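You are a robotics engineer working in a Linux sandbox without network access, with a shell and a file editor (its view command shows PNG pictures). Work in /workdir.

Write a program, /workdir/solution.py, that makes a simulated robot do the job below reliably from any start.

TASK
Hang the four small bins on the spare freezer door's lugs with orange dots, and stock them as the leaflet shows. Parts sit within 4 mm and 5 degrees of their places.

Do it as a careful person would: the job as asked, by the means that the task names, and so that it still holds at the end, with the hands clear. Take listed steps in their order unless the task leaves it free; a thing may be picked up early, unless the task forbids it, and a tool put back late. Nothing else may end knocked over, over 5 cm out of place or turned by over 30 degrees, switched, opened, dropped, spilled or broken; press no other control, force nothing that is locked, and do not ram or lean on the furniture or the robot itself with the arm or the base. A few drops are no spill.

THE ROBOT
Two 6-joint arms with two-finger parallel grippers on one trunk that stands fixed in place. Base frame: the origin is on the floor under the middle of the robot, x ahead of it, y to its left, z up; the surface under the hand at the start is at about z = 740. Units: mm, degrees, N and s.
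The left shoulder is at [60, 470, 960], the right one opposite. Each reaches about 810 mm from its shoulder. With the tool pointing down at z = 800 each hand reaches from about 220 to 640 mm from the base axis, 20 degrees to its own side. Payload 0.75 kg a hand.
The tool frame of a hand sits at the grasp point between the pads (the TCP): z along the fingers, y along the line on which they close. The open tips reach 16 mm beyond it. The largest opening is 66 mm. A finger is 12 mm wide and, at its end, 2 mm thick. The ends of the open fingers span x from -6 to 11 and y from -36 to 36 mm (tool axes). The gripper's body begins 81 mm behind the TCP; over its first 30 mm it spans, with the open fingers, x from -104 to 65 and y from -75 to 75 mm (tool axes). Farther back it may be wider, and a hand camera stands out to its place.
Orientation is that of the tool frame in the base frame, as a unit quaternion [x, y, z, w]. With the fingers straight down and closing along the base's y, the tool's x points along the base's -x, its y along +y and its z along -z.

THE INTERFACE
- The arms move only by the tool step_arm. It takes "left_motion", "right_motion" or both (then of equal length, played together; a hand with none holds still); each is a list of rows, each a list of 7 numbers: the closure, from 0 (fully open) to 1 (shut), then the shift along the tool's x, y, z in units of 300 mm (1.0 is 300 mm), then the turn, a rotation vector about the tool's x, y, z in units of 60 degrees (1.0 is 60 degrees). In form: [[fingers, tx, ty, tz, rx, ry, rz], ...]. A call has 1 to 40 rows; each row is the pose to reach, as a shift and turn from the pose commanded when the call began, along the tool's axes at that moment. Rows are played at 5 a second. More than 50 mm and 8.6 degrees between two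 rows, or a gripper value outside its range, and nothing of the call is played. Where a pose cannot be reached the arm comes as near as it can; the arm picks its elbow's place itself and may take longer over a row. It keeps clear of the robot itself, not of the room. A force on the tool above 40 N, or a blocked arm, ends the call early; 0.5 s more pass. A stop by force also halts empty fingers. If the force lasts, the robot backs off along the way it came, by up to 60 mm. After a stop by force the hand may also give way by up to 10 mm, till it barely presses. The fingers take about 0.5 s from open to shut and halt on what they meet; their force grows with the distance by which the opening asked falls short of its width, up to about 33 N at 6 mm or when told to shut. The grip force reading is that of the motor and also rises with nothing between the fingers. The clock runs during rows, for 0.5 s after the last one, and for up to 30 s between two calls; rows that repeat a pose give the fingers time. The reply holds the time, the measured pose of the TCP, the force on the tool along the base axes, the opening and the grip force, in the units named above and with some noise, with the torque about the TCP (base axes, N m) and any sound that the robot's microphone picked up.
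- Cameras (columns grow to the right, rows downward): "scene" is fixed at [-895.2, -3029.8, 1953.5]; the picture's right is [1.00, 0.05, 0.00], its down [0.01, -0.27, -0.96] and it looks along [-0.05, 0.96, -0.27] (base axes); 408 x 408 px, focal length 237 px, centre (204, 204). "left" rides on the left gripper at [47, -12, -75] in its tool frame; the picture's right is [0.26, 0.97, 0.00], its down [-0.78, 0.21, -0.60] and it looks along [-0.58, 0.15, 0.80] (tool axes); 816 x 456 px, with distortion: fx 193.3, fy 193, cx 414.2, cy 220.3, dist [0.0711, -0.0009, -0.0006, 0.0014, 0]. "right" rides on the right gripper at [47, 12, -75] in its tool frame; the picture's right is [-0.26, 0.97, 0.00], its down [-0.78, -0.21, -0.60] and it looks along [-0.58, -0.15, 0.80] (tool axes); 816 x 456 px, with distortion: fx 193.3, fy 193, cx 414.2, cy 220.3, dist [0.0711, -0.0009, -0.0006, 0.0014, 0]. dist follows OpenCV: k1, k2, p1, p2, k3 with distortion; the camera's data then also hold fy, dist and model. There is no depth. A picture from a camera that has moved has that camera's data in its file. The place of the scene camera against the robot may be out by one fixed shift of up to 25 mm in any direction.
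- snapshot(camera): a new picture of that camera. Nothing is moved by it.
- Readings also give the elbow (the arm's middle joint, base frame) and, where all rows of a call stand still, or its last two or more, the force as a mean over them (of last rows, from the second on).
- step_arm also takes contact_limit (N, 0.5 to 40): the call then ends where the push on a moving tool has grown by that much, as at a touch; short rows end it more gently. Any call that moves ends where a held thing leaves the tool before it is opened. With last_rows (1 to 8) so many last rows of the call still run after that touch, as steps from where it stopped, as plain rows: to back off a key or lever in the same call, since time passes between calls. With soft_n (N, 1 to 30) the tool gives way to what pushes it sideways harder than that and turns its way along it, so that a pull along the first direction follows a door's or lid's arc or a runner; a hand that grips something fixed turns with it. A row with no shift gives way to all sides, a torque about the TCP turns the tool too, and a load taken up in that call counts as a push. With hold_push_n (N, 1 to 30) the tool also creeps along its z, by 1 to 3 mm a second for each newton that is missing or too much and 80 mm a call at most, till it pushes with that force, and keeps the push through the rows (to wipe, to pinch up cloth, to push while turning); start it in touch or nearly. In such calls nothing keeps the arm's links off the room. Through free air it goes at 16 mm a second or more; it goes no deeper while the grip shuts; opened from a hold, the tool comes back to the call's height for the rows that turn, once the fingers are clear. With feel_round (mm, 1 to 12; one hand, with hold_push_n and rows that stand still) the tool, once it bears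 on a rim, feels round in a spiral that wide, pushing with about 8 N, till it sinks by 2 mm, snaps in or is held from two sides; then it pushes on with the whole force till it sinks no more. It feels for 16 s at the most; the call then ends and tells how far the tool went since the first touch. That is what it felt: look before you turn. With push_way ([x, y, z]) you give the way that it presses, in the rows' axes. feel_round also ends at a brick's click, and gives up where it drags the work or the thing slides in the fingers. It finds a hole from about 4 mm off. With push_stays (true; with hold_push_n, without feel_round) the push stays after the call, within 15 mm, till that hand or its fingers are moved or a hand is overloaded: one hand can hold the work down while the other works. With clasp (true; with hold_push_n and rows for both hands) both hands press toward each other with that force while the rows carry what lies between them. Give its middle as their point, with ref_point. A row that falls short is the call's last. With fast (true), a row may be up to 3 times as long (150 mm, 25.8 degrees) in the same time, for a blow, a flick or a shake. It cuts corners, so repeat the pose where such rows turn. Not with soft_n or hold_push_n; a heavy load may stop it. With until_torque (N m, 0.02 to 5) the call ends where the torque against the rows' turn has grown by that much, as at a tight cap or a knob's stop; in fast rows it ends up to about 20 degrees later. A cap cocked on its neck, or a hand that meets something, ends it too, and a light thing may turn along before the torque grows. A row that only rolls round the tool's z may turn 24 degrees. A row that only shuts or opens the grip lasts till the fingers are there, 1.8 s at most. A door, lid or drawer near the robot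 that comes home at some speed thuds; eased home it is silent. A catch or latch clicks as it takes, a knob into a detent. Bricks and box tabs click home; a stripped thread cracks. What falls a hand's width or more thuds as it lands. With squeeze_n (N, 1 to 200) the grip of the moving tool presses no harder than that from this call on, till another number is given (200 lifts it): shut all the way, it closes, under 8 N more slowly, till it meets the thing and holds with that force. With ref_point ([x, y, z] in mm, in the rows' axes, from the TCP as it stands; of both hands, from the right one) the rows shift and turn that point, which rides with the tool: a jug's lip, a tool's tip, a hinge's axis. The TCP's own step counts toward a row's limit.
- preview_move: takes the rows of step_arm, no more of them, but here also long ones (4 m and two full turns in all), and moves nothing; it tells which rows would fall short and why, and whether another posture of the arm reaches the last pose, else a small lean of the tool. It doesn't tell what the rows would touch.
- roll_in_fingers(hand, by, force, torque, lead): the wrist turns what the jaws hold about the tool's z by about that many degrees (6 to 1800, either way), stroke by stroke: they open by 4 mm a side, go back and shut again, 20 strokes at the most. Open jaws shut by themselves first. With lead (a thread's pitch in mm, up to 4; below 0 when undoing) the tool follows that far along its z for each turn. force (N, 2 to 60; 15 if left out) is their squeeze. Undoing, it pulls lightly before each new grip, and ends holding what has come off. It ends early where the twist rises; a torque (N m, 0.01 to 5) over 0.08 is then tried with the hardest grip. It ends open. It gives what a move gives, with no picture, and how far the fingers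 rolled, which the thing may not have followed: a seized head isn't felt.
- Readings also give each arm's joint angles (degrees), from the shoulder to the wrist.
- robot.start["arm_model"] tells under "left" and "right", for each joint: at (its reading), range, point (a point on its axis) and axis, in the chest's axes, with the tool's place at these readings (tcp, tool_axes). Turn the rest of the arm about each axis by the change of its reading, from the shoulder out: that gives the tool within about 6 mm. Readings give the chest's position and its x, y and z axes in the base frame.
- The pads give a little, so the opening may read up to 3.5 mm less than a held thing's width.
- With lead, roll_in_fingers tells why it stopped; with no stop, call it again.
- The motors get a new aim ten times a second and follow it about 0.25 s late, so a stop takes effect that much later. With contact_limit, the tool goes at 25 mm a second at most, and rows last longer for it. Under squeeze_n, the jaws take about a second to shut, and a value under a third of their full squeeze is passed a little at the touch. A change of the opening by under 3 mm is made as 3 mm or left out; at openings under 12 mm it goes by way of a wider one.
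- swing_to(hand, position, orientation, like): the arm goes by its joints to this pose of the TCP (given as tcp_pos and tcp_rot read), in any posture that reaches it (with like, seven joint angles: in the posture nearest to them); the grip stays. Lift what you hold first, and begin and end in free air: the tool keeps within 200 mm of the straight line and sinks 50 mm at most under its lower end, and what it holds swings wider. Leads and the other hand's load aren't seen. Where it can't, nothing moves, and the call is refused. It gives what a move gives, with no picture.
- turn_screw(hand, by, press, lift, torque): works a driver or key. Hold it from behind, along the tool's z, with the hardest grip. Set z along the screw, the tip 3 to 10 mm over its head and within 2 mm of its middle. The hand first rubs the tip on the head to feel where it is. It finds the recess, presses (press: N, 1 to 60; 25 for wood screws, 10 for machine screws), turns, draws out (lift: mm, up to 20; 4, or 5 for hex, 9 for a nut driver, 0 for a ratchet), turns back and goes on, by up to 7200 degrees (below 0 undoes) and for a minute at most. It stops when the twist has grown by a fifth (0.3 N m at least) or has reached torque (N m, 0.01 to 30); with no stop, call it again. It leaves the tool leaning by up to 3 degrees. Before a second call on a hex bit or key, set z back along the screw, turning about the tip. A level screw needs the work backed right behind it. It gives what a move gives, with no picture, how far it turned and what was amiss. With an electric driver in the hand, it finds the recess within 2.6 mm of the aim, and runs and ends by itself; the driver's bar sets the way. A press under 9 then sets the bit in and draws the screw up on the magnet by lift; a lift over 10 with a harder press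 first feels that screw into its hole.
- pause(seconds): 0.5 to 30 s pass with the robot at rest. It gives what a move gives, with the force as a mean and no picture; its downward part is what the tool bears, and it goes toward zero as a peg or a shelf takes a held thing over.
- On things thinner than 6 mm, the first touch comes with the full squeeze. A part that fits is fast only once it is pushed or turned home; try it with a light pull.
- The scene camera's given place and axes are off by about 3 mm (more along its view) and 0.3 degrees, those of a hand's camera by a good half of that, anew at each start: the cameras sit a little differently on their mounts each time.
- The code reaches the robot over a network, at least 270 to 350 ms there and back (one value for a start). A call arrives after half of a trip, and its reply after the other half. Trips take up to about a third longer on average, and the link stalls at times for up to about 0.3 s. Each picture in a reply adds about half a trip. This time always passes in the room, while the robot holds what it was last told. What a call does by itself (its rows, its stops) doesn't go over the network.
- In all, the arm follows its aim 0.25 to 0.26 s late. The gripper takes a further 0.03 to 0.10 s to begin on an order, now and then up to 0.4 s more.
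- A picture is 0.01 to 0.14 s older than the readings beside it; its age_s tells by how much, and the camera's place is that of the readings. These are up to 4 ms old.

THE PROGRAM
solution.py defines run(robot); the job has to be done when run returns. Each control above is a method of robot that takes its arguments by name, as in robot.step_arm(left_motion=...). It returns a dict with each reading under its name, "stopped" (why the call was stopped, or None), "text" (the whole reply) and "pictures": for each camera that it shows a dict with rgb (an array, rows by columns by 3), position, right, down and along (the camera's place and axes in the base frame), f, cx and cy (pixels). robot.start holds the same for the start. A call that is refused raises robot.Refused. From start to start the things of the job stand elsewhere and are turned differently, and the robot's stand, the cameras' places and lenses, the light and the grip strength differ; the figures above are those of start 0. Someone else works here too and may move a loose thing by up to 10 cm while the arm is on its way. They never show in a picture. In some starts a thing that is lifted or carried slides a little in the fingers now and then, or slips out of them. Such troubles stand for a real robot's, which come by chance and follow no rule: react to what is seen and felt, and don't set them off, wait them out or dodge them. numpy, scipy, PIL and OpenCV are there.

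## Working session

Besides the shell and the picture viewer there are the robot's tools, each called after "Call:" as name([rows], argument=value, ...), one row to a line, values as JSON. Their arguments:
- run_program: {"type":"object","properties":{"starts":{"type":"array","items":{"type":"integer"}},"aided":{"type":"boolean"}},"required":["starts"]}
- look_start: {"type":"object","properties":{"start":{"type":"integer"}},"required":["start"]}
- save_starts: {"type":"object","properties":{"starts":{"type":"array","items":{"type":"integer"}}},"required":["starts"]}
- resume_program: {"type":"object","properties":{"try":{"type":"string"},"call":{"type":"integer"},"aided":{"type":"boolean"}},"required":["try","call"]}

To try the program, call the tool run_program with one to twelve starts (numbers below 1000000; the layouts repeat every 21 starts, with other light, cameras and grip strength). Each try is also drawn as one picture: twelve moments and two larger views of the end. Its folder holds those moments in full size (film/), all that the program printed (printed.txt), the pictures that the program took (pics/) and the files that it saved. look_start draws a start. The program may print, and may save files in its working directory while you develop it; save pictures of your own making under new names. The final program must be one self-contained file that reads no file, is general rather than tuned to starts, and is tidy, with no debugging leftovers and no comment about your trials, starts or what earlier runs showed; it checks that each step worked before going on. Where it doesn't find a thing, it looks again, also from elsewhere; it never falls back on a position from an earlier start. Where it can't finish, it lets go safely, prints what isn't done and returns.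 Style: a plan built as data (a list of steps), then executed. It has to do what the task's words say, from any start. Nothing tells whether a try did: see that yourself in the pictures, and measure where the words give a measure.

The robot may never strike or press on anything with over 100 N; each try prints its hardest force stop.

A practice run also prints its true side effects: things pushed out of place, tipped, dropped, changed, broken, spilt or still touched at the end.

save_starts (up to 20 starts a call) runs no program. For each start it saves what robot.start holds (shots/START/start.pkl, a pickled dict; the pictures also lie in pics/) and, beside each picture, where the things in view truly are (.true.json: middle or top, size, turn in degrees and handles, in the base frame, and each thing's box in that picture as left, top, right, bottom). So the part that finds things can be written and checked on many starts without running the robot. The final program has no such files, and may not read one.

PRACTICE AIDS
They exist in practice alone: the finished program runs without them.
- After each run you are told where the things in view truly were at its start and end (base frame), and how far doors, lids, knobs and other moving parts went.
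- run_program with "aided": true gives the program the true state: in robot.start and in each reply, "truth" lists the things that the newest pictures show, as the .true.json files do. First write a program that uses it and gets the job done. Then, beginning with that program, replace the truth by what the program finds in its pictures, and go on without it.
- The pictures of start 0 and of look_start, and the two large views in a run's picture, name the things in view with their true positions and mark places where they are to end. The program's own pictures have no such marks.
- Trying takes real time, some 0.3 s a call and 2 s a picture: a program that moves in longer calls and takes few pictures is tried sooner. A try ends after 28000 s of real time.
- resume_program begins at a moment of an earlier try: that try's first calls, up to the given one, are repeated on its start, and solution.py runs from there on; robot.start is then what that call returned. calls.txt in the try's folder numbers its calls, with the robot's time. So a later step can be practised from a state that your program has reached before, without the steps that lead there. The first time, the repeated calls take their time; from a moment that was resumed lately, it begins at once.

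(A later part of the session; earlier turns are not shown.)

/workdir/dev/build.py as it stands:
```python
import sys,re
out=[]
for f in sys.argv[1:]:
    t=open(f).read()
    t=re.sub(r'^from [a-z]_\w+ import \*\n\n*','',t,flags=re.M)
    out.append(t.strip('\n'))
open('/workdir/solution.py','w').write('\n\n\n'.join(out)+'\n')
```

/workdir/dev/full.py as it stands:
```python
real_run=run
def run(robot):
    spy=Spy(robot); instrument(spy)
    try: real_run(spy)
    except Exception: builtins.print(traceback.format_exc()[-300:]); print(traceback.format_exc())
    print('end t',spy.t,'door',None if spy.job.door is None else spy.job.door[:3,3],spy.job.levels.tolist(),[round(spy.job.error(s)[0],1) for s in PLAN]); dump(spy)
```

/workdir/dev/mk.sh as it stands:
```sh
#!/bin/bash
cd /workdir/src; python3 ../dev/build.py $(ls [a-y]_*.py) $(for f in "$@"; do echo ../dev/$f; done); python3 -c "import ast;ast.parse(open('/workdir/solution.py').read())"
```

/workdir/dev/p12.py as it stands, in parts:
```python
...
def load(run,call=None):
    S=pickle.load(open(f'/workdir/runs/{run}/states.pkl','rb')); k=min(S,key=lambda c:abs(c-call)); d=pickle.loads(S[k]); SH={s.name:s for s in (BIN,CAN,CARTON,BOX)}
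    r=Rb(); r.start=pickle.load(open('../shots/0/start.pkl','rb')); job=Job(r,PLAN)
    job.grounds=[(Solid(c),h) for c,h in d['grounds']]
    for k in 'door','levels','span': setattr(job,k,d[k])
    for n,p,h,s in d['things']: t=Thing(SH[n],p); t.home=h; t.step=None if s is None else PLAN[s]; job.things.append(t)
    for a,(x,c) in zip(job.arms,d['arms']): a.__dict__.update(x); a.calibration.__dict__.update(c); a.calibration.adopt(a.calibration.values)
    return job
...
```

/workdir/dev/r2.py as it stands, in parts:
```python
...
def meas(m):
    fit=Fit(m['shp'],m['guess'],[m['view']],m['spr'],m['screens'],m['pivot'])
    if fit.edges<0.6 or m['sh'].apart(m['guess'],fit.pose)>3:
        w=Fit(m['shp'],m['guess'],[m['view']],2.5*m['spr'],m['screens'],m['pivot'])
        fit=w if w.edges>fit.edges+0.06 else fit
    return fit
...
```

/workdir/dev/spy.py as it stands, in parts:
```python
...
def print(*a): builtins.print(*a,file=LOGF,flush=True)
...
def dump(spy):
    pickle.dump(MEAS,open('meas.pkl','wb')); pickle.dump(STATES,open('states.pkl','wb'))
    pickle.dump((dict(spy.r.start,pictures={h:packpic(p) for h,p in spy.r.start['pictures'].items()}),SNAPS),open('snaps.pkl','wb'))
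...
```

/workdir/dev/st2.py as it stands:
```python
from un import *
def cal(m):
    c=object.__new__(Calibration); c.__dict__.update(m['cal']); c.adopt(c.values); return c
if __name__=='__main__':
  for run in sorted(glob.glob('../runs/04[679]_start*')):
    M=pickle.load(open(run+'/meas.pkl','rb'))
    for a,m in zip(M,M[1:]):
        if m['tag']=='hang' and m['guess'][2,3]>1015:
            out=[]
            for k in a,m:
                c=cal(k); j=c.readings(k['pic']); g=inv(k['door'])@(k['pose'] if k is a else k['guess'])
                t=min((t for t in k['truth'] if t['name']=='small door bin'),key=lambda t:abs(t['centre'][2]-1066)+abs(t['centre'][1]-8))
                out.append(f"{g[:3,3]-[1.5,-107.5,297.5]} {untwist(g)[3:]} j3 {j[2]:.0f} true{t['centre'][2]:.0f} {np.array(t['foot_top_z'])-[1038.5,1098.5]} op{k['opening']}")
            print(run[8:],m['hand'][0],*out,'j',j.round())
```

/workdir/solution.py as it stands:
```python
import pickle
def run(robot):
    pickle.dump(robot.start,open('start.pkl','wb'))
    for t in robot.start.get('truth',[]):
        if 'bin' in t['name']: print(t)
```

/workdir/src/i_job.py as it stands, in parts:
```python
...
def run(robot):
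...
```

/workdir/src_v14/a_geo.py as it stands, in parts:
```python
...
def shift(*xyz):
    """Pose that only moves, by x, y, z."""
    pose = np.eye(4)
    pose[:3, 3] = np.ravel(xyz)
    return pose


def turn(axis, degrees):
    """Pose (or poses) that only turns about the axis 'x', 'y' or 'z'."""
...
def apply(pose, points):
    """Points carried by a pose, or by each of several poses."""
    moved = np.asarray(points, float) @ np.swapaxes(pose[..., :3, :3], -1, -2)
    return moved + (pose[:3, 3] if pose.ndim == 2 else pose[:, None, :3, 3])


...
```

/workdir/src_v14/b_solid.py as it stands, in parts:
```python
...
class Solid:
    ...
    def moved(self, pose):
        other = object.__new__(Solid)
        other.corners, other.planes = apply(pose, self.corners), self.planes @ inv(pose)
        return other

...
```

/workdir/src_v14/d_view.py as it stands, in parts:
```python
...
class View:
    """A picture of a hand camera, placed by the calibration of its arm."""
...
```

```bash
cd /workdir/dev; cat >> spy.py <<'E'
_g0=Arm.glide
def _glide(self,*a,**k):
    import sys
    o=self.opening; _g0(self,*a,**k)
    if self.held and self.held.shape is BIN and self.opening!=o: print('   OPENING',self.robot.n,sys._getframe(1).f_code.co_name,o,self.opening)
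Arm.glide=_glide
E
./mk.sh base.py spy.py full.py
```

```text
(no output)
```

Call:
run_program(starts=[49,18,25,50,20,52,22,24], aided=true)

```text
start 49: the program ran to its end; ended at 1396 s after 578 calls; force stops 0; side effects: none; picture: runs/054_start49/film.png
truly, at the start (base frame, mm): small door bin middle [390.0, 439.0, 774.0], turned -89.0 degrees; small door bin middle [393.0, 227.0, 774.0], turned -89.0 degrees; small door bin middle [496.0, 441.0, 774.0], turned -89.0 degrees; small door bin middle [499.0, 229.0, 774.0], turned -89.0 degrees; peach nectar can middle [399.0, 35.0, 793.0], turned -110.0 degrees; peach nectar can middle [399.0, -49.0, 793.0], turned -85.0 degrees; peach nectar can middle [601.0, -211.0, 789.0], turned -89.0 degrees; lemon ice carton middle [398.0, -218.0, 790.0], turned 160.0 degrees; lemon ice carton middle [488.0, -199.0, 790.0], turned 98.0 degrees; freeze pop box middle [499.0, -35.0, 793.0], turned -88.0 degrees; blue t-shirt middle [490.0, -495.0, 779.0], its own corners (two of the hem, then the upper outer ends) [[409.0, -490.0, 746.0], [485.0, -472.0, 745.0], [506.0, -593.0, 745.0], [429.0, -422.0, 747.0]], the middle of its top edge [582.0, -548.0, 746.0], 17% lying open; white tub middle [481.0, -505.0, 777.0], turned -90.0 degrees
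truly, at the end (base frame, mm): small door bin middle [628.0, 8.0, 1047.0], turned -90.0 degrees; small door bin middle [627.0, 7.0, 867.0], turned -90.0 degrees; small door bin middle [627.0, 222.0, 1002.0], turned -90.0 degrees; small door bin middle [627.0, 221.0, 822.0], turned -90.0 degrees; peach nectar can middle [624.0, 278.0, 845.0], turned -83.0 degrees; peach nectar can middle [627.0, 222.0, 845.0], turned -43.0 degrees; peach nectar can middle [627.0, 164.0, 845.0], turned -93.0 degrees; lemon ice carton middle [627.0, 53.0, 887.0], turned 91.0 degrees; lemon ice carton middle [630.0, -35.0, 887.0], turned 89.0 degrees; freeze pop box middle [626.0, 223.0, 1025.0], turned -90.0 degrees; blue t-shirt middle [490.0, -495.0, 779.0], its own corners (two of the hem, then the upper outer ends) [[409.0, -490.0, 746.0], [485.0, -472.0, 745.0], [506.0, -593.0, 745.0], [429.0, -422.0, 747.0]], the middle of its top edge [582.0, -548.0, 746.0], 17% lying open; white tub middle [481.0, -505.0, 777.0], turned -90.0 degrees; bin tray middle [445.0, 334.0, 747.0], turned -89.0 degrees

start 18: the program ran to its end; ended at 1671 s after 668 calls; force stops 0; side effects: none; picture: runs/054_start18/film.png
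truly, at the start (base frame, mm): small door bin middle [397.0, 451.0, 774.0], turned -90.0 degrees; small door bin middle [397.0, 239.0, 774.0], turned -90.0 degrees; small door bin middle [503.0, 451.0, 774.0], turned -90.0 degrees; small door bin middle [503.0, 239.0, 774.0], turned -90.0 degrees; peach nectar can middle [394.0, 16.0, 793.0], turned -109.0 degrees; peach nectar can middle [395.0, -68.0, 793.0], turned -84.0 degrees; peach nectar can middle [377.0, -147.0, 793.0], turned 117.0 degrees; lemon ice carton middle [397.0, -252.0, 790.0], turned -86.0 degrees; lemon ice carton middle [491.0, -196.0, 790.0], turned -63.0 degrees; freeze pop box middle [495.0, -53.0, 793.0], turned -87.0 degrees; blue t-shirt middle [490.0, -495.0, 779.0], its own corners (two of the hem, then the upper outer ends) [[409.0, -490.0, 746.0], [485.0, -472.0, 745.0], [506.0, -593.0, 745.0], [429.0, -422.0, 747.0]], the middle of its top edge [582.0, -548.0, 746.0], 17% lying open; white tub middle [481.0, -505.0, 777.0], turned -90.0 degrees
truly, at the end (base frame, mm): small door bin middle [628.0, 10.0, 1047.0], turned -90.0 degrees; small door bin middle [627.0, 7.0, 867.0], turned -90.0 degrees; small door bin middle [627.0, 221.0, 1002.0], turned -90.0 degrees; small door bin middle [627.0, 223.0, 822.0], turned -90.0 degrees; peach nectar can middle [626.0, 279.0, 845.0], turned -83.0 degrees; peach nectar can middle [628.0, 224.0, 845.0], turned -34.0 degrees; peach nectar can middle [627.0, 166.0, 845.0], turned 147.0 degrees; lemon ice carton middle [628.0, -33.0, 887.0], turned -91.0 degrees; lemon ice carton middle [628.0, 50.0, 887.0], turned -91.0 degrees; freeze pop box middle [628.0, 222.0, 1025.0], turned -90.0 degrees; blue t-shirt middle [490.0, -495.0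, 779.0], its own corners (two of the hem, then the upper outer ends) [[409.0, -490.0, 746.0], [485.0, -472.0, 745.0], [506.0, -593.0, 745.0], [429.0, -422.0, 747.0]], the middle of its top edge [582.0, -548.0, 746.0], 17% lying open; white tub middle [481.0, -505.0, 777.0], turned -90.0 degrees; bin tray middle [451.0, 345.0, 747.0], turned -90.0 degrees

start 25: the program ran to its end; ended at 1500 s after 607 calls; force stops 0; side effects: none; picture: runs/054_start25/film.png
truly, at the start (base frame, mm): small door bin middle [397.0, 451.0, 774.0], turned -90.0 degrees; small door bin middle [397.0, 239.0, 774.0], turned -90.0 degrees; small door bin middle [503.0, 451.0, 774.0], turned -90.0 degrees; small door bin middle [503.0, 239.0, 774.0], turned -90.0 degrees; peach nectar can middle [399.0, 35.0, 793.0], turned -110.0 degrees; peach nectar can middle [399.0, -49.0, 793.0], turned -85.0 degrees; peach nectar can middle [426.0, -127.0, 793.0], turned 5.0 degrees; lemon ice carton middle [399.0, -233.0, 790.0], turned -87.0 degrees; lemon ice carton middle [611.0, -202.0, 786.0], turned -120.0 degrees; freeze pop box middle [499.0, -35.0, 793.0], turned -88.0 degrees; blue t-shirt middle [490.0, -495.0, 779.0], its own corners (two of the hem, then the upper outer ends) [[409.0, -490.0, 746.0], [485.0, -472.0, 745.0], [506.0, -593.0, 745.0], [429.0, -422.0, 747.0]], the middle of its top edge [582.0, -548.0, 746.0], 17% lying open; white tub middle [481.0, -505.0, 777.0], turned -90.0 degrees
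truly, at the end (base frame, mm): small door bin middle [628.0, 10.0, 1047.0], turned -90.0 degrees; small door bin middle [627.0, 8.0, 867.0], turned -90.0 degrees; small door bin middle [627.0, 222.0, 1002.0], turned -90.0 degrees; small door bin middle [627.0, 223.0, 822.0], turned -90.0 degrees; peach nectar can middle [629.0, 280.0, 845.0], turned -79.0 degrees; peach nectar can middle [629.0, 223.0, 845.0], turned -44.0 degrees; peach nectar can middle [628.0, 167.0, 845.0], turned 27.0 degrees; lemon ice carton middle [627.0, -33.0, 887.0], turned -90.0 degrees; lemon ice carton middle [628.0, 50.0, 887.0], turned -90.0 degrees; freeze pop box middle [627.0, 223.0, 1025.0], turned -91.0 degrees; blue t-shirt middle [490.0, -495.0, 779.0], its own corners (two of the hem, then the upper outer ends) [[409.0, -490.0, 746.0], [485.0, -472.0, 745.0], [506.0, -593.0, 745.0], [429.0, -422.0, 747.0]], the middle of its top edge [582.0, -548.0, 746.0], 17% lying open; white tub middle [481.0, -505.0, 777.0], turned -90.0 degrees; bin tray middle [451.0, 345.0, 747.0], turned -90.0 degrees
truly, parts that move: white pizza box left side turns from 90 (shut) to 0 (open) degrees: 0 at the start, 0 to 0 on the way, 0 at the end

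start 50: the program ran to its end; ended at 1727 s after 719 calls; force stops 0; side effects: none; picture: runs/054_start50/film.png
truly, at the start (base frame, mm): small door bin middle [387.0, 423.0, 774.0], turned -89.0 degrees; small door bin middle [392.0, 211.0, 774.0], turned -89.0 degrees; small door bin middle [493.0, 426.0, 774.0], turned -89.0 degrees; small door bin middle [498.0, 214.0, 774.0], turned -89.0 degrees; peach nectar can middle [399.0, 35.0, 793.0], turned -110.0 degrees; peach nectar can middle [399.0, -49.0, 793.0], turned -85.0 degrees; peach nectar can middle [399.0, -133.0, 793.0], turned -60.0 degrees; lemon ice carton middle [399.0, -233.0, 790.0], turned -87.0 degrees; lemon ice carton middle [499.0, -209.0, 790.0], turned -92.0 degrees; freeze pop box middle [499.0, -35.0, 793.0], turned -88.0 degrees; blue t-shirt middle [490.0, -495.0, 779.0], its own corners (two of the hem, then the upper outer ends) [[409.0, -490.0, 746.0], [485.0, -472.0, 745.0], [506.0, -593.0, 745.0], [429.0, -422.0, 747.0]], the middle of its top edge [582.0, -548.0, 746.0], 17% lying open; white tub middle [481.0, -505.0, 777.0], turned -90.0 degrees
truly, at the end (base frame, mm): small door bin middle [627.0, 8.0, 1047.0], turned -90.0 degrees; small door bin middle [627.0, 7.0, 867.0], turned -90.0 degrees; small door bin middle [627.0, 222.0, 1002.0], turned -90.0 degrees; small door bin middle [627.0, 222.0, 822.0], turned -90.0 degrees; peach nectar can middle [626.0, 278.0, 845.0], turned -66.0 degrees; peach nectar can middle [627.0, 222.0, 845.0], turned -43.0 degrees; peach nectar can middle [628.0, 165.0, 845.0], turned -33.0 degrees; lemon ice carton middle [629.0, -35.0, 887.0], turned -92.0 degrees; lemon ice carton middle [628.0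, 49.0, 887.0], turned -90.0 degrees; freeze pop box middle [627.0, 224.0, 1025.0], turned -91.0 degrees; blue t-shirt middle [490.0, -495.0, 779.0], its own corners (two of the hem, then the upper outer ends) [[409.0, -490.0, 746.0], [485.0, -472.0, 745.0], [506.0, -593.0, 745.0], [429.0, -422.0, 747.0]], the middle of its top edge [582.0, -548.0, 746.0], 17% lying open; white tub middle [481.0, -505.0, 777.0], turned -90.0 degrees; bin tray middle [444.0, 318.0, 747.0], turned -89.0 degrees
truly, parts that move: white pizza box left lid wing turns from 90 (shut) to 0 (open) degrees: 0 at the start, 0 to 0 on the way, 0 at the end

start 20: the program ran to its end; ended at 1601 s after 641 calls; force stops 0; side effects: none; picture: runs/054_start20/film.png
truly, at the start (base frame, mm): small door bin middle [397.0, 451.0, 774.0], turned -90.0 degrees; small door bin middle [397.0, 239.0, 774.0], turned -90.0 degrees; small door bin middle [503.0, 451.0, 774.0], turned -90.0 degrees; small door bin middle [503.0, 239.0, 774.0], turned -90.0 degrees; peach nectar can middle [428.0, 45.0, 793.0], turned 89.0 degrees; peach nectar can middle [399.0, -49.0, 793.0], turned -85.0 degrees; peach nectar can middle [399.0, -133.0, 793.0], turned -60.0 degrees; lemon ice carton middle [474.0, -314.0, 786.0], turned 175.0 degrees; lemon ice carton middle [478.0, -224.0, 790.0], turned -54.0 degrees; freeze pop box middle [499.0, -35.0, 793.0], turned -88.0 degrees; blue t-shirt middle [490.0, -495.0, 779.0], its own corners (two of the hem, then the upper outer ends) [[409.0, -490.0, 746.0], [485.0, -472.0, 745.0], [506.0, -593.0, 745.0], [429.0, -422.0, 747.0]], the middle of its top edge [582.0, -548.0, 746.0], 17% lying open; white tub middle [481.0, -505.0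, 777.0], turned -90.0 degrees
truly, at the end (base frame, mm): small door bin middle [627.0, 10.0, 1047.0], turned -90.0 degrees; small door bin middle [627.0, 7.0, 867.0], turned -90.0 degrees; small door bin middle [627.0, 221.0, 1003.0], turned -90.0 degrees; small door bin middle [627.0, 223.0, 822.0], turned -90.0 degrees; peach nectar can middle [627.0, 223.0, 845.0], turned 111.0 degrees; peach nectar can middle [627.0, 167.0, 845.0], turned -39.0 degrees; lemon ice carton middle [630.0, -33.0, 887.0], turned -90.0 degrees; lemon ice carton middle [628.0, 49.0, 887.0], turned -90.0 degrees; freeze pop box middle [628.0, 223.0, 1026.0], turned -91.0 degrees; blue t-shirt middle [490.0, -495.0, 779.0], its own corners (two of the hem, then the upper outer ends) [[409.0, -490.0, 746.0], [485.0, -472.0, 745.0], [506.0, -593.0, 745.0], [429.0, -422.0, 747.0]], the middle of its top edge [582.0, -548.0, 746.0], 17% lying open; white tub middle [481.0, -505.0, 777.0], turned -90.0 degrees; bin tray middle [451.0, 345.0, 747.0], turned -90.0 degrees
truly, parts that move: white pizza box left side turns from 90 (shut) to 0 (open) degrees: 0 at the start, 0 to 0 on the way, 0 at the end

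start 52: the program ran to its end; ended at 1541 s after 639 calls; force stops 0; side effects: none; picture: runs/054_start52/film.png
truly, at the start (base frame, mm): small door bin middle [397.0, 501.0, 774.0], turned -90.0 degrees; small door bin middle [397.0, 289.0, 774.0], turned -90.0 degrees; small door bin middle [503.0, 501.0, 774.0], turned -90.0 degrees; small door bin middle [503.0, 289.0, 774.0], turned -90.0 degrees; peach nectar can middle [399.0, 85.0, 793.0], turned -110.0 degrees; peach nectar can middle [399.0, 1.0, 793.0], turned -85.0 degrees; peach nectar can middle [522.0, -121.0, 793.0], turned 84.0 degrees; lemon ice carton middle [399.0, -183.0, 790.0], turned -87.0 degrees; lemon ice carton middle [393.0, -264.0, 786.0], turned -4.0 degrees; freeze pop box middle [499.0, 15.0, 793.0], turned -88.0 degrees; blue t-shirt middle [490.0, -445.0, 779.0], its own corners (two of the hem, then the upper outer ends) [[409.0, -440.0, 746.0], [485.0, -422.0, 745.0], [506.0, -543.0, 745.0], [429.0, -372.0, 747.0]], the middle of its top edge [582.0, -498.0, 746.0], 17% lying open; white tub middle [481.0, -455.0, 777.0], turned -90.0 degrees
truly, at the end (base frame, mm): small door bin middle [627.0, 57.0, 1047.0], turned -90.0 degrees; small door bin middle [627.0, 57.0, 867.0], turned -90.0 degrees; small door bin middle [627.0, 274.0, 1002.0], turned -90.0 degrees; small door bin middle [627.0, 274.0, 822.0], turned -90.0 degrees; peach nectar can middle [628.0, 274.0, 845.0], turned -93.0 degrees; peach nectar can middle [626.0, 332.0, 845.0], turned -46.0 degrees; peach nectar can middle [626.0, 217.0, 845.0], turned 121.0 degrees; lemon ice carton middle [628.0, 98.0, 887.0], turned -90.0 degrees; lemon ice carton middle [628.0, 16.0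, 887.0], turned 91.0 degrees; freeze pop box middle [627.0, 274.0, 1025.0], turned -90.0 degrees; blue t-shirt middle [490.0, -445.0, 779.0], its own corners (two of the hem, then the upper outer ends) [[409.0, -440.0, 746.0], [485.0, -422.0, 745.0], [506.0, -543.0, 745.0], [429.0, -372.0, 747.0]], the middle of its top edge [582.0, -498.0, 746.0], 17% lying open; white tub middle [481.0, -455.0, 777.0], turned -90.0 degrees; bin tray middle [451.0, 395.0, 747.0], turned -90.0 degrees

start 22: the program ran to its end; ended at 2049 s after 825 calls; force stops 0; side effects: none; picture: runs/054_start22/film.png
truly, at the start (base frame, mm): small door bin middle [397.0, 451.0, 774.0], turned -90.0 degrees; small door bin middle [397.0, 239.0, 774.0], turned -90.0 degrees; small door bin middle [503.0, 451.0, 774.0], turned -90.0 degrees; small door bin middle [503.0, 239.0, 774.0], turned -90.0 degrees; peach nectar can middle [399.0, 35.0, 793.0], turned -110.0 degrees; peach nectar can middle [399.0, -49.0, 793.0], turned -85.0 degrees; peach nectar can middle [399.0, -133.0, 793.0], turned -60.0 degrees; lemon ice carton middle [399.0, -233.0, 790.0], turned -87.0 degrees; lemon ice carton middle [484.0, -243.0, 790.0], turned 25.0 degrees; freeze pop box middle [499.0, -35.0, 793.0], turned -88.0 degrees; blue t-shirt middle [490.0, -495.0, 779.0], its own corners (two of the hem, then the upper outer ends) [[409.0, -490.0, 746.0], [485.0, -472.0, 745.0], [506.0, -593.0, 745.0], [429.0, -422.0, 747.0]], the middle of its top edge [582.0, -548.0, 746.0], 17% lying open; white tub middle [481.0, -505.0, 777.0], turned -90.0 degrees
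truly, at the end (base frame, mm): small door bin middle [628.0, 8.0, 1047.0], turned -90.0 degrees; small door bin middle [627.0, 10.0, 867.0], turned -90.0 degrees; small door bin middle [627.0, 222.0, 1002.0], turned -90.0 degrees; small door bin middle [627.0, 223.0, 822.0], turned -90.0 degrees; peach nectar can middle [628.0, 224.0, 845.0], turned -40.0 degrees; peach nectar can middle [626.0, 168.0, 845.0], turned -33.0 degrees; lemon ice carton middle [628.0, -33.0, 887.0], turned -92.0 degrees; lemon ice carton middle [627.0, 53.0, 887.0], turned 90.0 degrees; freeze pop box middle [626.0, 224.0, 1025.0], turned -90.0 degrees; blue t-shirt middle [490.0, -495.0, 779.0], its own corners (two of the hem, then the upper outer ends) [[409.0, -490.0, 746.0], [485.0, -472.0, 745.0], [506.0, -593.0, 745.0], [429.0, -422.0, 747.0]], the middle of its top edge [582.0, -548.0, 746.0], 17% lying open; white tub middle [481.0, -505.0, 777.0], turned -90.0 degrees; bin tray middle [451.0, 345.0, 747.0], turned -90.0 degrees
truly, parts that move: white pizza box left side turns from 90 (shut) to 0 (open) degrees: 0 at the start, 0 to 0 on the way, 0 at the end

start 24: the program ran to its end; ended at 1657 s after 702 calls; force stops 0; side effects: none; picture: runs/054_start24/film.png
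truly, at the start (base frame, mm): small door bin middle [397.0, 451.0, 774.0], turned -90.0 degrees; small door bin middle [397.0, 239.0, 774.0], turned -90.0 degrees; small door bin middle [503.0, 451.0, 774.0], turned -90.0 degrees; small door bin middle [503.0, 239.0, 774.0], turned -90.0 degrees; peach nectar can middle [416.0, 29.0, 793.0], turned 111.0 degrees; peach nectar can middle [391.0, -63.0, 793.0], turned -84.0 degrees; peach nectar can middle [376.0, -161.0, 793.0], turned -92.0 degrees; lemon ice carton middle [395.0, -247.0, 790.0], turned -86.0 degrees; lemon ice carton middle [488.0, -201.0, 790.0], turned 5.0 degrees; freeze pop box middle [491.0, -46.0, 793.0], turned -87.0 degrees; blue t-shirt middle [490.0, -495.0, 779.0], its own corners (two of the hem, then the upper outer ends) [[409.0, -490.0, 746.0], [485.0, -472.0, 745.0], [506.0, -593.0, 745.0], [429.0, -422.0, 747.0]], the middle of its top edge [582.0, -548.0, 746.0], 17% lying open; white tub middle [481.0, -505.0, 777.0], turned -90.0 degrees; spare freezer door middle [685.0, 116.0, 981.0], turned -90.0 degrees
truly, at the end (base frame, mm): small door bin middle [628.0, 9.0, 1047.0], turned -90.0 degrees; small door bin middle [627.0, 7.0, 867.0], turned -90.0 degrees; small door bin middle [627.0, 222.0, 1002.0], turned -90.0 degrees; small door bin middle [627.0, 223.0, 822.0], turned -90.0 degrees; peach nectar can middle [627.0, 224.0, 845.0], turned 137.0 degrees; peach nectar can middle [627.0, 280.0, 845.0], turned -22.0 degrees; peach nectar can middle [628.0, 166.0, 845.0], turned -70.0 degrees; lemon ice carton middle [627.0, -34.0, 887.0], turned -92.0 degrees; lemon ice carton middle [627.0, 49.0, 887.0], turned 89.0 degrees; freeze pop box middle [629.0, 225.0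, 1025.0], turned -90.0 degrees; blue t-shirt middle [490.0, -495.0, 779.0], its own corners (two of the hem, then the upper outer ends) [[409.0, -490.0, 746.0], [485.0, -472.0, 745.0], [506.0, -593.0, 745.0], [429.0, -422.0, 747.0]], the middle of its top edge [582.0, -548.0, 746.0], 17% lying open; white tub middle [481.0, -505.0, 777.0], turned -90.0 degrees; bin tray middle [451.0, 345.0, 747.0], turned -90.0 degrees
truly, parts that move: white pizza box left side turns from 90 (shut) to 0 (open) degrees: 0 at the start, 0 to 0 on the way, 0 at the end
```

```bash
cd /workdir/dev; python3 fin.py 054; grep -h OPENING ../runs/054*/log.txt; for d in ../runs/054*; do echo "== $d"; grep -E "^To |^Giving|^Not|^All|^end|STOP|Traceback" $d/log.txt; done; grep -n "left can" -A40 ../runs/054_start49/log.txt | grep -v "settle\|route\|TEXT" | cut -c1-170 | head -60
```

```text
 18 [-0 -0.5] [-0 -1.5] (-2.4 -1.5 a2.8 r1.2) (-0.4 +0.5 a0.6 r1.7) (-1.4 -0.5 a1.5 r0.4) (-0.4 -0.5 a0.6 r1.7) (-0.4 +0.5 a0.6 r2.4) [-0 -2.5] [+0 +1.5] (-0.4 -1.5 a1.6 r1.7)
 20 [-0 -0.5] [-0 -1.5] (-1.4 +0.5 a1.5 r1.1) (-1.4 -0.5 a1.5 r0.4) (-1.4 +0.5 a1.5 r1.1) (-0.4 -1.5 a1.6 r1.4) (+1.6 +0.5 a1.7 r3.9) [-0 -2.5] [-0 +1.5] (-0.4 -0.5 a0.6 r2.4)
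 22 [-0 -0.5] [-0 +1.5] (+0.6 -1.5 a1.6 r2.6) (-0.4 +0.5 a0.6 r1.7) (-2.4 +1.5 a2.8 r2.1) (-1.4 +2.5 a2.9 r1.1) (-0.4 +0.5 a0.6 r1.7) [-0 -1.5] [+0 -0.5] (-2.4 +0.5 a2.5 r2.1)
 24 [-0 -0.5] [-0 -1.5] (-1.4 -0.5 a1.5 r0.4) (-1.4 +0.5 a1.5 r1.1) (-0.4 -0.5 a0.6 r1.4) (-1.4 -1.5 a2.1 r0.4) (-1.4 -0.5 a1.5 r1.1) [-0 -1.5] [+0 +0.5] (+0.6 +1.5 a1.6 r3.8)
 25 [-0 -0.5] [-0 -0.5] (+0.6 -0.5 a0.8 r2.4) (+0.6 -0.5 a0.8 r2.4) (-0.4 +0.5 a0.6 r1.7) (-0.4 -0.5 a0.6 r1.4) (-1.4 +0.5 a1.5 r1.1) [-0 -1.5] [+0 +1.5] (-1.4 -0.5 a1.5 r1.1)
 49 [-0 -2.5] [-0 -1.5] (-4.4 -2.5 a5.1 r2.6) (-1.4 -1.5 a2.1 r1.1) (-1.4 -2.5 a2.9 r0.4) (-1.4 +2.5 a2.9 r4.0) (+1.6 -1.5 a2.2 r3.4) [-0 -1.5] [+0 -0.5] (-2.4 -0.5 a2.5 r1.2)
 50 [-0 -1.5] [-0 -1.5] (-2.4 -2.5 a3.5 r1.2) (-1.4 -1.5 a2.1 r0.4) (-0.4 -1.5 a1.6 r1.4) (-0.4 -1.5 a1.6 r1.4) (+0.6 -1.5 a1.6 r2.4) [-0 -1.5] [-0 -0.5] (-1.4 +0.5 a1.5 r2.0)
 52 [-0 +0.5] [-0 -1.5] (-2.4 +1.5 a2.8 r1.2) (-0.4 +0.5 a0.6 r1.4) (-2.4 +0.5 a2.5 r0.6) (-0.4 -2.5 a2.5 r1.7) (-0.4 -0.5 a0.6 r1.7) [-0 +0.5] [-0 -1.5] (-1.4 +0.5 a1.5 r0.4)
   OPENING 78 steer 2.2 2.3
   OPENING 79 push 2.3 2.2
   OPENING 133 push 2.2 2.4
   OPENING 119 push 2.2 2.4
== ../runs/054_start18
To stand the left carton in the lower right bin: the carton sits badly in the fingers.
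To stand the right carton in the lower right bin: no fingertip reaches the carton.
To stand the right carton in the lower right bin: no fingertip reaches the carton.
To stand the right carton in the lower right bin: no fingertip reaches the carton.
To stand the right carton in the lower right bin: no fingertip reaches the carton.
To hang the upper left bin: the bin has moved.
To stand the right carton in the lower right bin: no fingertip reaches the carton.
To stand the right carton in the lower right bin: no fingertip reaches the carton.
To stand the right carton in the lower right bin: no fingertip reaches the carton.
All bins are hung and stocked.
end t 1671.0 door [626. 120. 740.] [[0, 4], [1, 5]] [np.float64(1.8), np.float64(0.8), np.float64(1.6), np.float64(1.4), np.float64(0.5), np.float64(0.8), np.float64(3.5), np.float64(1.7), np.float64(1.4), np.float64(0.7)]
== ../runs/054_start20
To stand the right carton in the lower right bin: the carton sits badly in the fingers.
   STOP step_arm stopped in row 6 (left hand): the held thing left the tool; the commanded pose is now the measured one
To stand the right carton in the lower right bin: the left arm was stopped: stopped in row 6 (left hand): the held thing left the tool; the commanded pose is now the measured one.
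To stand the right carton in the lower right bin: no fingertip reaches the carton.
To stand the right carton in the lower right bin: no fingertip reaches the carton.
To stand the right carton in the lower right bin: no fingertip reaches the carton.
To stand the right carton in the lower right bin: no fingertip reaches the carton.
To stand the right carton in the lower right bin: no fingertip reaches the carton.
To stand the right carton in the lower right bin: no fingertip reaches the carton.
To stand the right carton in the lower right bin: no fingertip reaches the carton.
All bins are hung and stocked.
end t 1601.3 door [626. 102. 740.] [[0, 4], [1, 5]] [np.float64(1.3), np.float64(1.4), np.float64(0.8), np.float64(0.2), np.float64(0.7), np.float64(0.7), np.float64(3.3), np.float64(1.6), np.float64(1.5), np.float64(1.0)]
== ../runs/054_start22
To stand the left carton in the lower right bin: the carton sits badly in the fingers.
To stand the left carton in the lower right bin: the carton sits badly in the fingers.
To stand the right carton in the lower right bin: the carton sits badly in the fingers.
To stand the right carton in the lower right bin: the carton sits badly in the fingers.
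To stand the right carton in the lower right bin: the carton sits badly in the fingers.
To hang the upper right bin: the bin is not where it should be.
All bins are hung and stocked.
end t 2049.0 door [626. 126. 740.] [[0, 4], [1, 5]] [np.float64(1.5), np.float64(1.0), np.float64(0.9), np.float64(0.2), np.float64(1.7), np.float64(1.2), np.float64(2.0), np.float64(0.5), np.float64(1.7), np.float64(2.2)]
== ../runs/054_start24
To stand the right carton in the lower right bin: the left arm cannot go straight to its goal.
To stand the left carton in the lower right bin: no fingertip reaches the carton.
To stand the left carton in the lower right bin: no fingertip reaches the carton.
To stand the left carton in the lower right bin: no fingertip reaches the carton.
To stand the left carton in the lower right bin: no fingertip reaches the carton.
   STOP step_arm stopped in row 6 (left hand): the held thing left the tool; the commanded pose is now the measured one
To stand the box in the upper left bin: the left arm was stopped: stopped in row 6 (left hand): the held thing left the tool; the commanded pose is now the measured one.
All bins are hung and stocked.
end t 1656.6 door [626. 102. 740.] [[0, 4], [1, 5]] [np.float64(0.5), np.float64(1.0), np.float64(1.2), np.float64(0.5), np.float64(1.4), np.float64(2.7), np.float64(1.8), np.float64(2.0), np.float64(1.3), np.float64(2.5)]
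== ../runs/054_start25
To hang the lower right bin: the bin is not where it should be.
To stand the left carton in the lower right bin: the carton sits badly in the fingers.
To stand the right carton in the lower right bin: no fingertip reaches the carton.
To stand the right carton in the lower right bin: no fingertip reaches the carton.
To stand the right carton in the lower right bin: no fingertip reaches the carton.
All bins are hung and stocked.
end t 1499.5 door [626. 120. 740.] [[0, 4], [1, 5]] [np.float64(0.9), np.float64(1.0), np.float64(1.6), np.float64(1.9), np.float64(1.0), np.float64(0.4), np.float64(2.5), np.float64(1.6), np.float64(1.1), np.float64(0.9)]
== ../runs/054_start49
All bins are hung and stocked.
end t 1395.7 door [626. 114. 740.] [[0, 4], [1, 5]] [np.float64(1.0), np.float64(0.8), np.float64(1.2), np.float64(0.9), np.float64(1.5), np.float64(2.1), np.float64(1.8), np.float64(1.7), np.float64(0.8), np.float64(1.3)]
== ../runs/054_start50
To stand the left carton in the lower right bin: no fingertip reaches the carton.
To hang the upper right bin: the bin is not where it should be.
All bins are hung and stocked.
end t 1726.8 door [626. 126. 740.] [[0, 4], [1, 5]] [np.float64(0.7), np.float64(0.9), np.float64(2.1), np.float64(1.8), np.float64(1.1), np.float64(2.3), np.float64(1.7), np.float64(1.2), np.float64(1.9), np.float64(1.8)]
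== ../runs/054_start52
To hang the lower right bin: the bin has moved.
All bins are hung and stocked.
end t 1541.3 door [626. 168. 740.] [[0, 4], [1, 5]] [np.float64(0.9), np.float64(1.2), np.float64(1.9), np.float64(0.5), np.float64(1.9), np.float64(1.5), np.float64(1.8), np.float64(0.9), np.float64(2.2), np.float64(1.5)]
24:# stand the left can in the lower left bin t309 call126
25-  move left v9.9 from[399.  35.] hd1 tcp[-7.  0. 83.] z[ 0.9  0.  -0.4] x[-0.4  0.  -0.9]
26- 130 pick true[399.  35. 793.] yaw-20 tilt0/0 err[-1.  -0.3  0.7] dyaw0.0 tilt0.0 e0.90 c0.84 n56 op65.8 d1.4
27- 132 pick true[399.  35. 793.] yaw-20 tilt0/0 err[-0.8 -0.1  0.5] dyaw0.0 tilt0.1 e0.73 c0.85 n50 op65.8 d0.3
28- 137 pick true[399.  34. 816.] yaw-20 tilt0/1 err[-0.9 -0.1  0.3] dyaw0.0 tilt0.0 e0.80 c0.81 n42 op49.0 d0.6
29- 140 carry true[569. 280. 948.] yaw8 tilt0/1 err[-0.1 -0.1  1.3] dyaw0.0 tilt0.8 e0.86 c0.81 n42 op49.0 d0.6
30- 144 set_down true[629. 278. 850.] yaw8 tilt1/1 err[0.6 1.1 1.7] dyaw0.0 tilt1.7 e0.51 c0.83 n42 op49.0 d1.8
31- 149 set_down true[629. 278. 846.] yaw9 tilt2/2 err[1.  1.5 1.6] dyaw0.0 tilt0.7 e0.55 c0.65 n42 op49.0 d0.8
32- 151 set_down true[627. 277. 850.] yaw9 tilt3/2 err[0.8 1.5 1.9] dyaw0.0 tilt0.2 e0.56 c0.82 n42 op49.0 d0.5
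33- 155 set_down true[628. 277. 846.] yaw8 tilt2/2 err[0.6 2.  1.4] dyaw0.0 tilt0.4 e0.52 c0.65 n43 op49.0 d0.2
34-    down true[628. 277. 846.] yaw8 tilt2/2 err[0.6 2.  1.4] dyaw0.0 tilt0.4 j3 83
35-    open true[625. 277. 845.] yaw8 tilt2/2 err[3.6 2.5 2.6] dyaw0.0 tilt0.4 j3 83
36- 160 check true[625. 277. 845.] yaw8 tilt2/2 err[1.3 1.8 0. ] dyaw0.0 tilt1.7 e0.60 c0.70 n54 op62.1 d1.2
37-# stand the middle can in the lower left bin t387 call160
38-  move left v-2.2 from[399. -49.] hd-8 tcp[-7.  0. 83.] z[ 0.9  0.  -0.4] x[-0.4  0.  -0.9]
39- 163 pick true[399. -49. 793.] yaw5 tilt0/0 err[-1.3 -0.   0.6] dyaw0.0 tilt0.0 e0.90 c0.85 n56 op66.1 d2.0
40- 165 pick true[399. -49. 793.] yaw5 tilt0/0 err[-0.8  0.   0.4] dyaw0.0 tilt0.1 e0.74 c0.84 n53 op66.1 d0.6
41- 169 pick true[399. -50. 819.] yaw5 tilt0/0 err[-0.7  0.4 -0. ] dyaw0.0 tilt0.4 e0.79 c0.81 n41 op49.0 d0.4
42- 172 carry true[569. 224. 949.] yaw48 tilt0/0 err[-1.   0.2  0.7] dyaw0.0 tilt0.8 e0.82 c0.81 n41 op49.0 d0.8
43- 176 set_down true[629. 221. 850.] yaw47 tilt1/1 err[-1.   0.3  0.4] dyaw0.0 tilt0.6 e0.63 c0.81 n42 op49.0 d0.3
44- 180 set_down true[629. 222. 845.] yaw48 tilt1/1 err[0.  0.7 1.2] dyaw0.0 tilt0.4 e0.58 c0.72 n41 op49.0 d0.1
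45-    down true[630. 222. 846.] yaw48 tilt1/1 err[-1.   0.7  0.2] dyaw0.0 tilt0.4 j3 65
46-    open true[628. 222. 845.] yaw47 tilt2/3 err[1.3 0.8 1.5] dyaw0.0 tilt0.4 j3 64
47- 185 check true[628. 222. 845.] yaw47 tilt2/3 err[-1.2  0.3  0.2] dyaw0.0 tilt1.3 e0.66 c0.71 n55 op56.0 d0.8
48- 185 check-nb true[624. 278. 845.] yaw7 tilt2/2 err[2.3 0.8 0. ] dyaw0.0 tilt1.5 FAILED op56.0 
49-# stand the right can in the lower left bin t445 call185
50-  move right v10.7 from[ 601. -211.] hd-26 tcp[ 1.  0. 86.] z[ 0.3  0.  -1. ] x[-1.   0.  -0.3]
51- 190 pick true[ 601. -211.  789.] yaw1 tilt0/0 err[ 0.4 -0.6 -0.6] dyaw0.0 tilt0.0 e0.76 c0.70 n81 op65.8 d0.8
53- 192 pick true[ 601. -211.  789.] yaw1 tilt0/0 err[ 0.3 -0.5 -0.4] dyaw0.0 tilt0.3 e0.73 c0.74 n77 op65.8 d0.3
54- 195 pick true[ 601. -211.  812.] yaw1 tilt0/0 err[ 0.1 -0.1 -0.4] dyaw0.0 tilt0.9 e0.77 c0.74 n62 op48.7 d0.7
55- 198 carry true[425. -84. 823.] yaw-18 tilt1/1 err[-0.1  0.2 -0.2] dyaw0.0 tilt0.3 e0.72 c0.75 n62 op48.7 d0.4
56- 205 check true[426. -84. 793.] yaw-18 tilt0/0 err[ 0.2  0.  -0.7] dyaw0.0 tilt0.0 e0.72 c0.69 n83 op61.8 d1.7
57-  move left v-4.7 from[426. -84.] hd-65 tcp[ -3.   0. 102.] z[ 0.6  0.  -0.8] x[-0.8  0.  -0.6]
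58- 210 pick true[426. -84. 793.] yaw-18 tilt0/0 err[-0.1  0.3  0.3] dyaw0.0 tilt0.0 e0.75 c0.83 n92 op65.8 d1.1
59- 212 pick true[426. -84. 793.] yaw-18 tilt0/0 err[-0.4  0.8  0.5] dyaw0.0 tilt0.3 e0.77 c0.84 n89 op65.8 d0.6
60- 216 pick true[426. -83. 815.] yaw-18 tilt0/0 err[-1.1  1.   0.2] dyaw0.0 tilt0.8 e0.77 c0.84 n75 op48.4 d0.5
61- 219 carry true[569. 166. 948.] yaw-3 tilt1/1 err[-0.9  0.3  0.5] dyaw0.0 tilt0.3 e0.73 c0.83 n76 op48.4 d0.5
62- 224 set_down true[629. 165. 853.] yaw-3 tilt1/1 err[-0.6  0.5  0.4] dyaw0.0 tilt0.4 e0.85 c0.83 n62 op48.4 d0.2
63- 229 set_down true[629. 165. 845.] yaw-3 tilt1/1 err[-0.5  0.5  0.8] dyaw0.0 tilt0.3 e0.86 c0.80 n60 op48.4 d0.1
64-    down true[629. 165. 845.] yaw-3 tilt1/1 err[-0.5  0.5  0.8] dyaw0.0 tilt0.3 j3 70
```

```bash
cd /workdir; ls start0 start0/pics runs/054_start49 runs/054_start49/film | head -60; python3 -c "
import json;d=json.load(open('start0/pics/000_left.json'));print(d)"; ls shots/0/pics; python3 -c "
import json;d=json.load(open('shots/0/pics/000_scene.true.json'));print(json.dumps(d)[:3000])"
```

```text
runs/054_start49:
calls.txt
film
film.png
log.txt
meas.pkl
pics
printed.txt
snaps.pkl
solution.py
states.pkl

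runs/054_start49/film:
00_0s.png
01_40s.png
02_83s.png
03_156s.png
04_226s.png
05_322s.png
06_497s.png
07_697s.png
08_910s.png
09_1065s.png
10_1245s.png
11_1396s.png

start0:
pics

start0/pics:
000_left.json
000_left.png
000_right.json
000_right.png
000_scene.json
000_scene.png
{'position': [231.7, 206.3, 1262.1], 'right': [-0.2534, 0.9673, 0.0161], 'down': [0.7835, 0.1954, 0.5899], 'along': [0.5675, 0.1621, -0.8073], 'f': 193.3, 'cx': 414.2, 'cy': 220.3, 'fy': 193.0, 'dist': [0.0711, -0.0009, -0.0006, 0.0014, 0], 'model': 'radial', 'age_s': 0.034}
000_left.json
000_left.png
000_left.true.json
000_right.json
000_right.png
000_right.true.json
000_scene.json
000_scene.png
000_scene.true.json
{"time_s": 0.0, "things": [{"name": "small door bin", "centre": [397.0, 451.0, 774.0], "size": [193.0, 84.0, 60.0], "yaw": -90.0, "tilt": 0, "foot_top_z": [744.0, 804.0]}, {"name": "small door bin", "centre": [397.0, 239.0, 774.0], "size": [193.0, 84.0, 60.0], "yaw": -90.0, "tilt": 0, "foot_top_z": [744.0, 804.0]}, {"name": "small door bin", "centre": [503.0, 451.0, 774.0], "size": [193.0, 84.0, 60.0], "yaw": -90.0, "tilt": 0, "foot_top_z": [744.0, 804.0]}, {"name": "small door bin", "centre": [503.0, 239.0, 774.0], "size": [193.0, 84.0, 60.0], "yaw": -90.0, "tilt": 0, "foot_top_z": [744.0, 804.0]}, {"name": "peach nectar can", "centre": [399.0, 35.0, 793.0], "size": [52.0, 52.0, 98.0], "yaw": -110.0, "tilt": 0, "foot_top_z": [744.0, 842.0]}, {"name": "peach nectar can", "centre": [399.0, -49.0, 793.0], "size": [52.0, 52.0, 98.0], "yaw": -85.0, "tilt": 0, "foot_top_z": [744.0, 842.0], "box": [313, 224, 318, 232]}, {"name": "peach nectar can", "centre": [410.0, -142.0, 793.0], "size": [52.0, 52.0, 98.0], "yaw": 116.0, "tilt": 0, "foot_top_z": [744.0, 842.0]}, {"name": "lemon ice carton",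 "centre": [399.0, -233.0, 790.0], "size": [76.0, 42.0, 92.0], "yaw": -87.0, "tilt": 0, "foot_top_z": [744.0, 836.0], "box": [318, 229, 325, 238]}, {"name": "lemon ice carton", "centre": [475.0, -233.0, 790.0], "size": [76.0, 42.0, 92.0], "yaw": 76.0, "tilt": 0, "foot_top_z": [744.0, 836.0], "box": [325, 229, 331, 236]}, {"name": "freeze pop box", "centre": [499.0, -35.0, 793.0], "size": [158.0, 46.0, 98.0], "yaw": -88.0, "tilt": 0, "foot_top_z": [744.0, 842.0], "box": [319, 222, 328, 232]}, {"name": "blue t-shirt", "centre": [490.0, -495.0, 779.0], "corners": [[381.0, -427.0, 748.0], [462.0, -595.0, 750.0], [590.0, -559.0, 752.0], [528.0, -410.0, 754.0]], "top_z": 872.0, "own_corners": [[409.0, -490.0, 746.0], [485.0, -472.0, 745.0], [506.0, -593.0, 745.0], [429.0, -422.0, 747.0]], "lies_open": 0.17, "neck": [582.0, -548.0, 746.0], "box": [330, 235, 351, 247]}, {"name": "white tub", "centre": [481.0, -505.0, 777.0], "size": [300.0, 230.0, 75.0], "yaw": -90.0, "tilt": 0, "foot_top_z": [740.0, 815.0], "box": [323, 236, 356, 253]}]}
```

View /workdir/runs/054_start49/film.png

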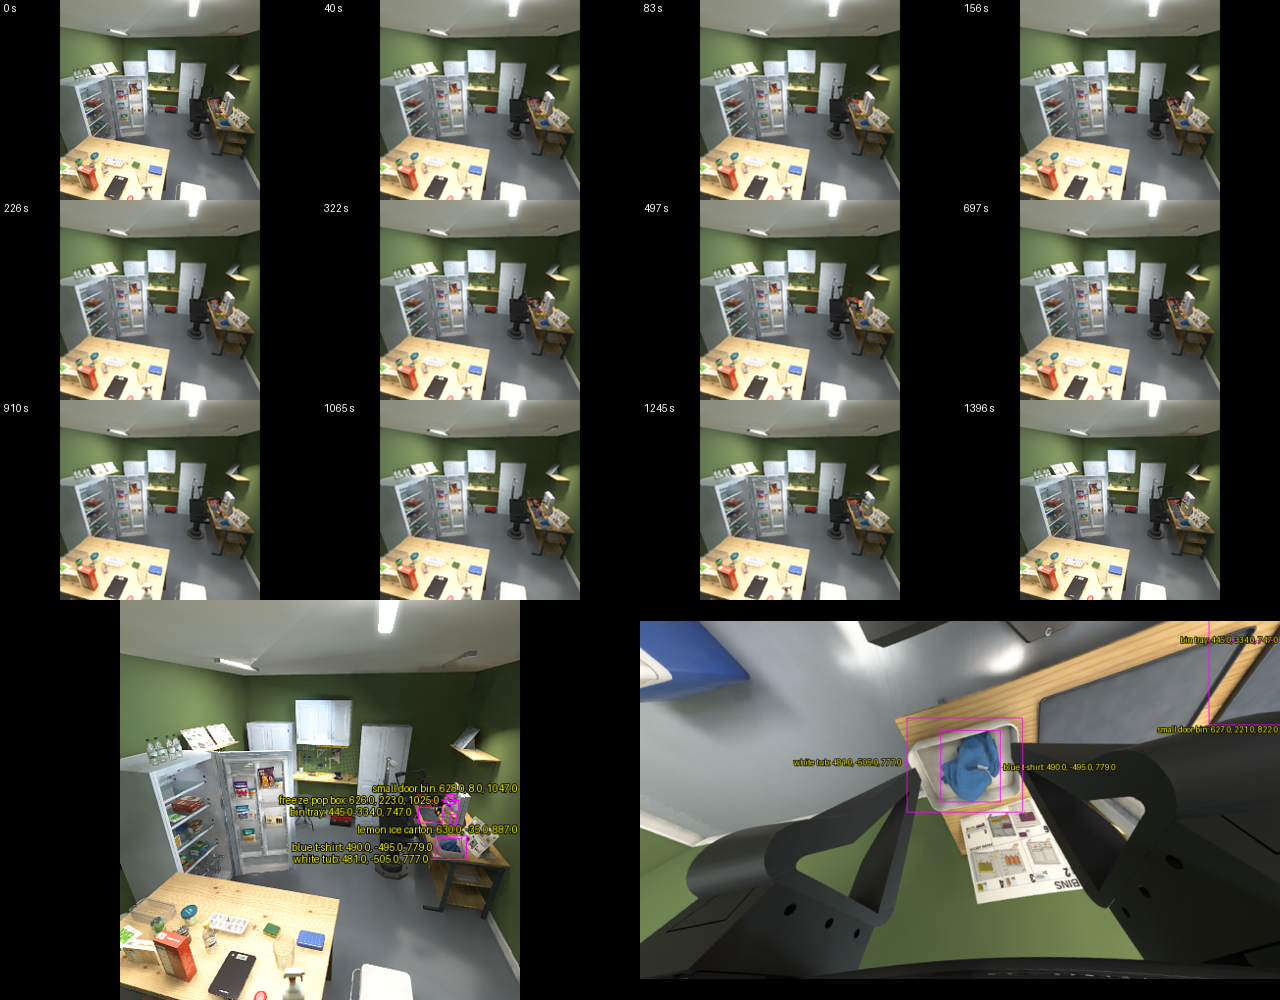

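```bash
cd /workdir/dev; cat > t51.py <<'E'
from un import *
from st2 import cal
from multiprocessing import Pool
def unp(p): return dict(p,rgb=cv2.imdecode(p['rgb'],1))
def work(run):
    M=pickle.load(open(run+'/meas.pkl','rb')); out=[]; seen=set()
    g=[l for l in open(run+'/log.txt') if l.startswith('gauge')][0]; G=np.fromstring(g.split('[')[1].split(']')[0],sep=' ')
    for m in M:
        if m['n'] in seen: continue
        seen.add(m['n']); v=None
        for t in m['truth'] or []:
            c=np.array(t['centre'])+G
            if t['name']=='peach nectar can' and abs(c[0]-628)<9 and abs(c[2]-845)<1.5:
                if m['held'] and m['shape']=='can' and norm(m['pose'][:2,3]-c[:2])<20: continue
                k=int(round((c[1]-m['door'][1,3]-107.5)/57))
                if v is None:
                    cl=cal(m); v=View(unp(m['pic']),cl,m['opening'])
                if norm(v.pose[:3,3]-c)>300: continue
                SH={s.name:s for s in (BIN,CAN,CARTON,BOX)}
                others=[(SH[n],p) for n,p in m['others']]+[(SH[m['shape']],m['pose'])]
                solids=[s.moved(m['door']) for s in DOOR_BODY]+[s.moved(p) for sh,p in others if sh is not BIN and norm(apply(p,sh.middle[:3,3])-c)>25 for s in sh.solids]
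                nominal=np.array([627.5,m['door'][1,3]+107.5+56.5*k,845])
                pose=shift(nominal)@turn('y',-SLOPE)@inv(CAN.middle)
                f=Fit(CAN,pose,[v],(6,5,1,0.5,0.7,0.01),solids)
                out.append((run[8:],m['n'],m['tag'],m['hand'],k,v.pose[:3,3]-c,(f.pose@CAN.middle)[:3,3]-c,f.edges,f.seen,m['opening']))
    return out
if __name__=='__main__':
    runs=sorted(glob.glob('../runs/049_start*')+glob.glob('../runs/054_start*')+glob.glob('../runs/047_start*'))
    with Pool(4) as p: res=sum(p.map(work,runs),[])
    pickle.dump(res,open('t51.pkl','wb')); print(len(res))
E
nproc; grep -n "def packpic" -A1 spy.py; time python3 t51.py
```

```text
2
35:def packpic(p): return dict(p,rgb=cv2.imencode('.png',p['rgb'])[1])
36-def instrument(spy):
4414
real	2m49.517s
user	5m17.573s
sys	0m16.941s
```

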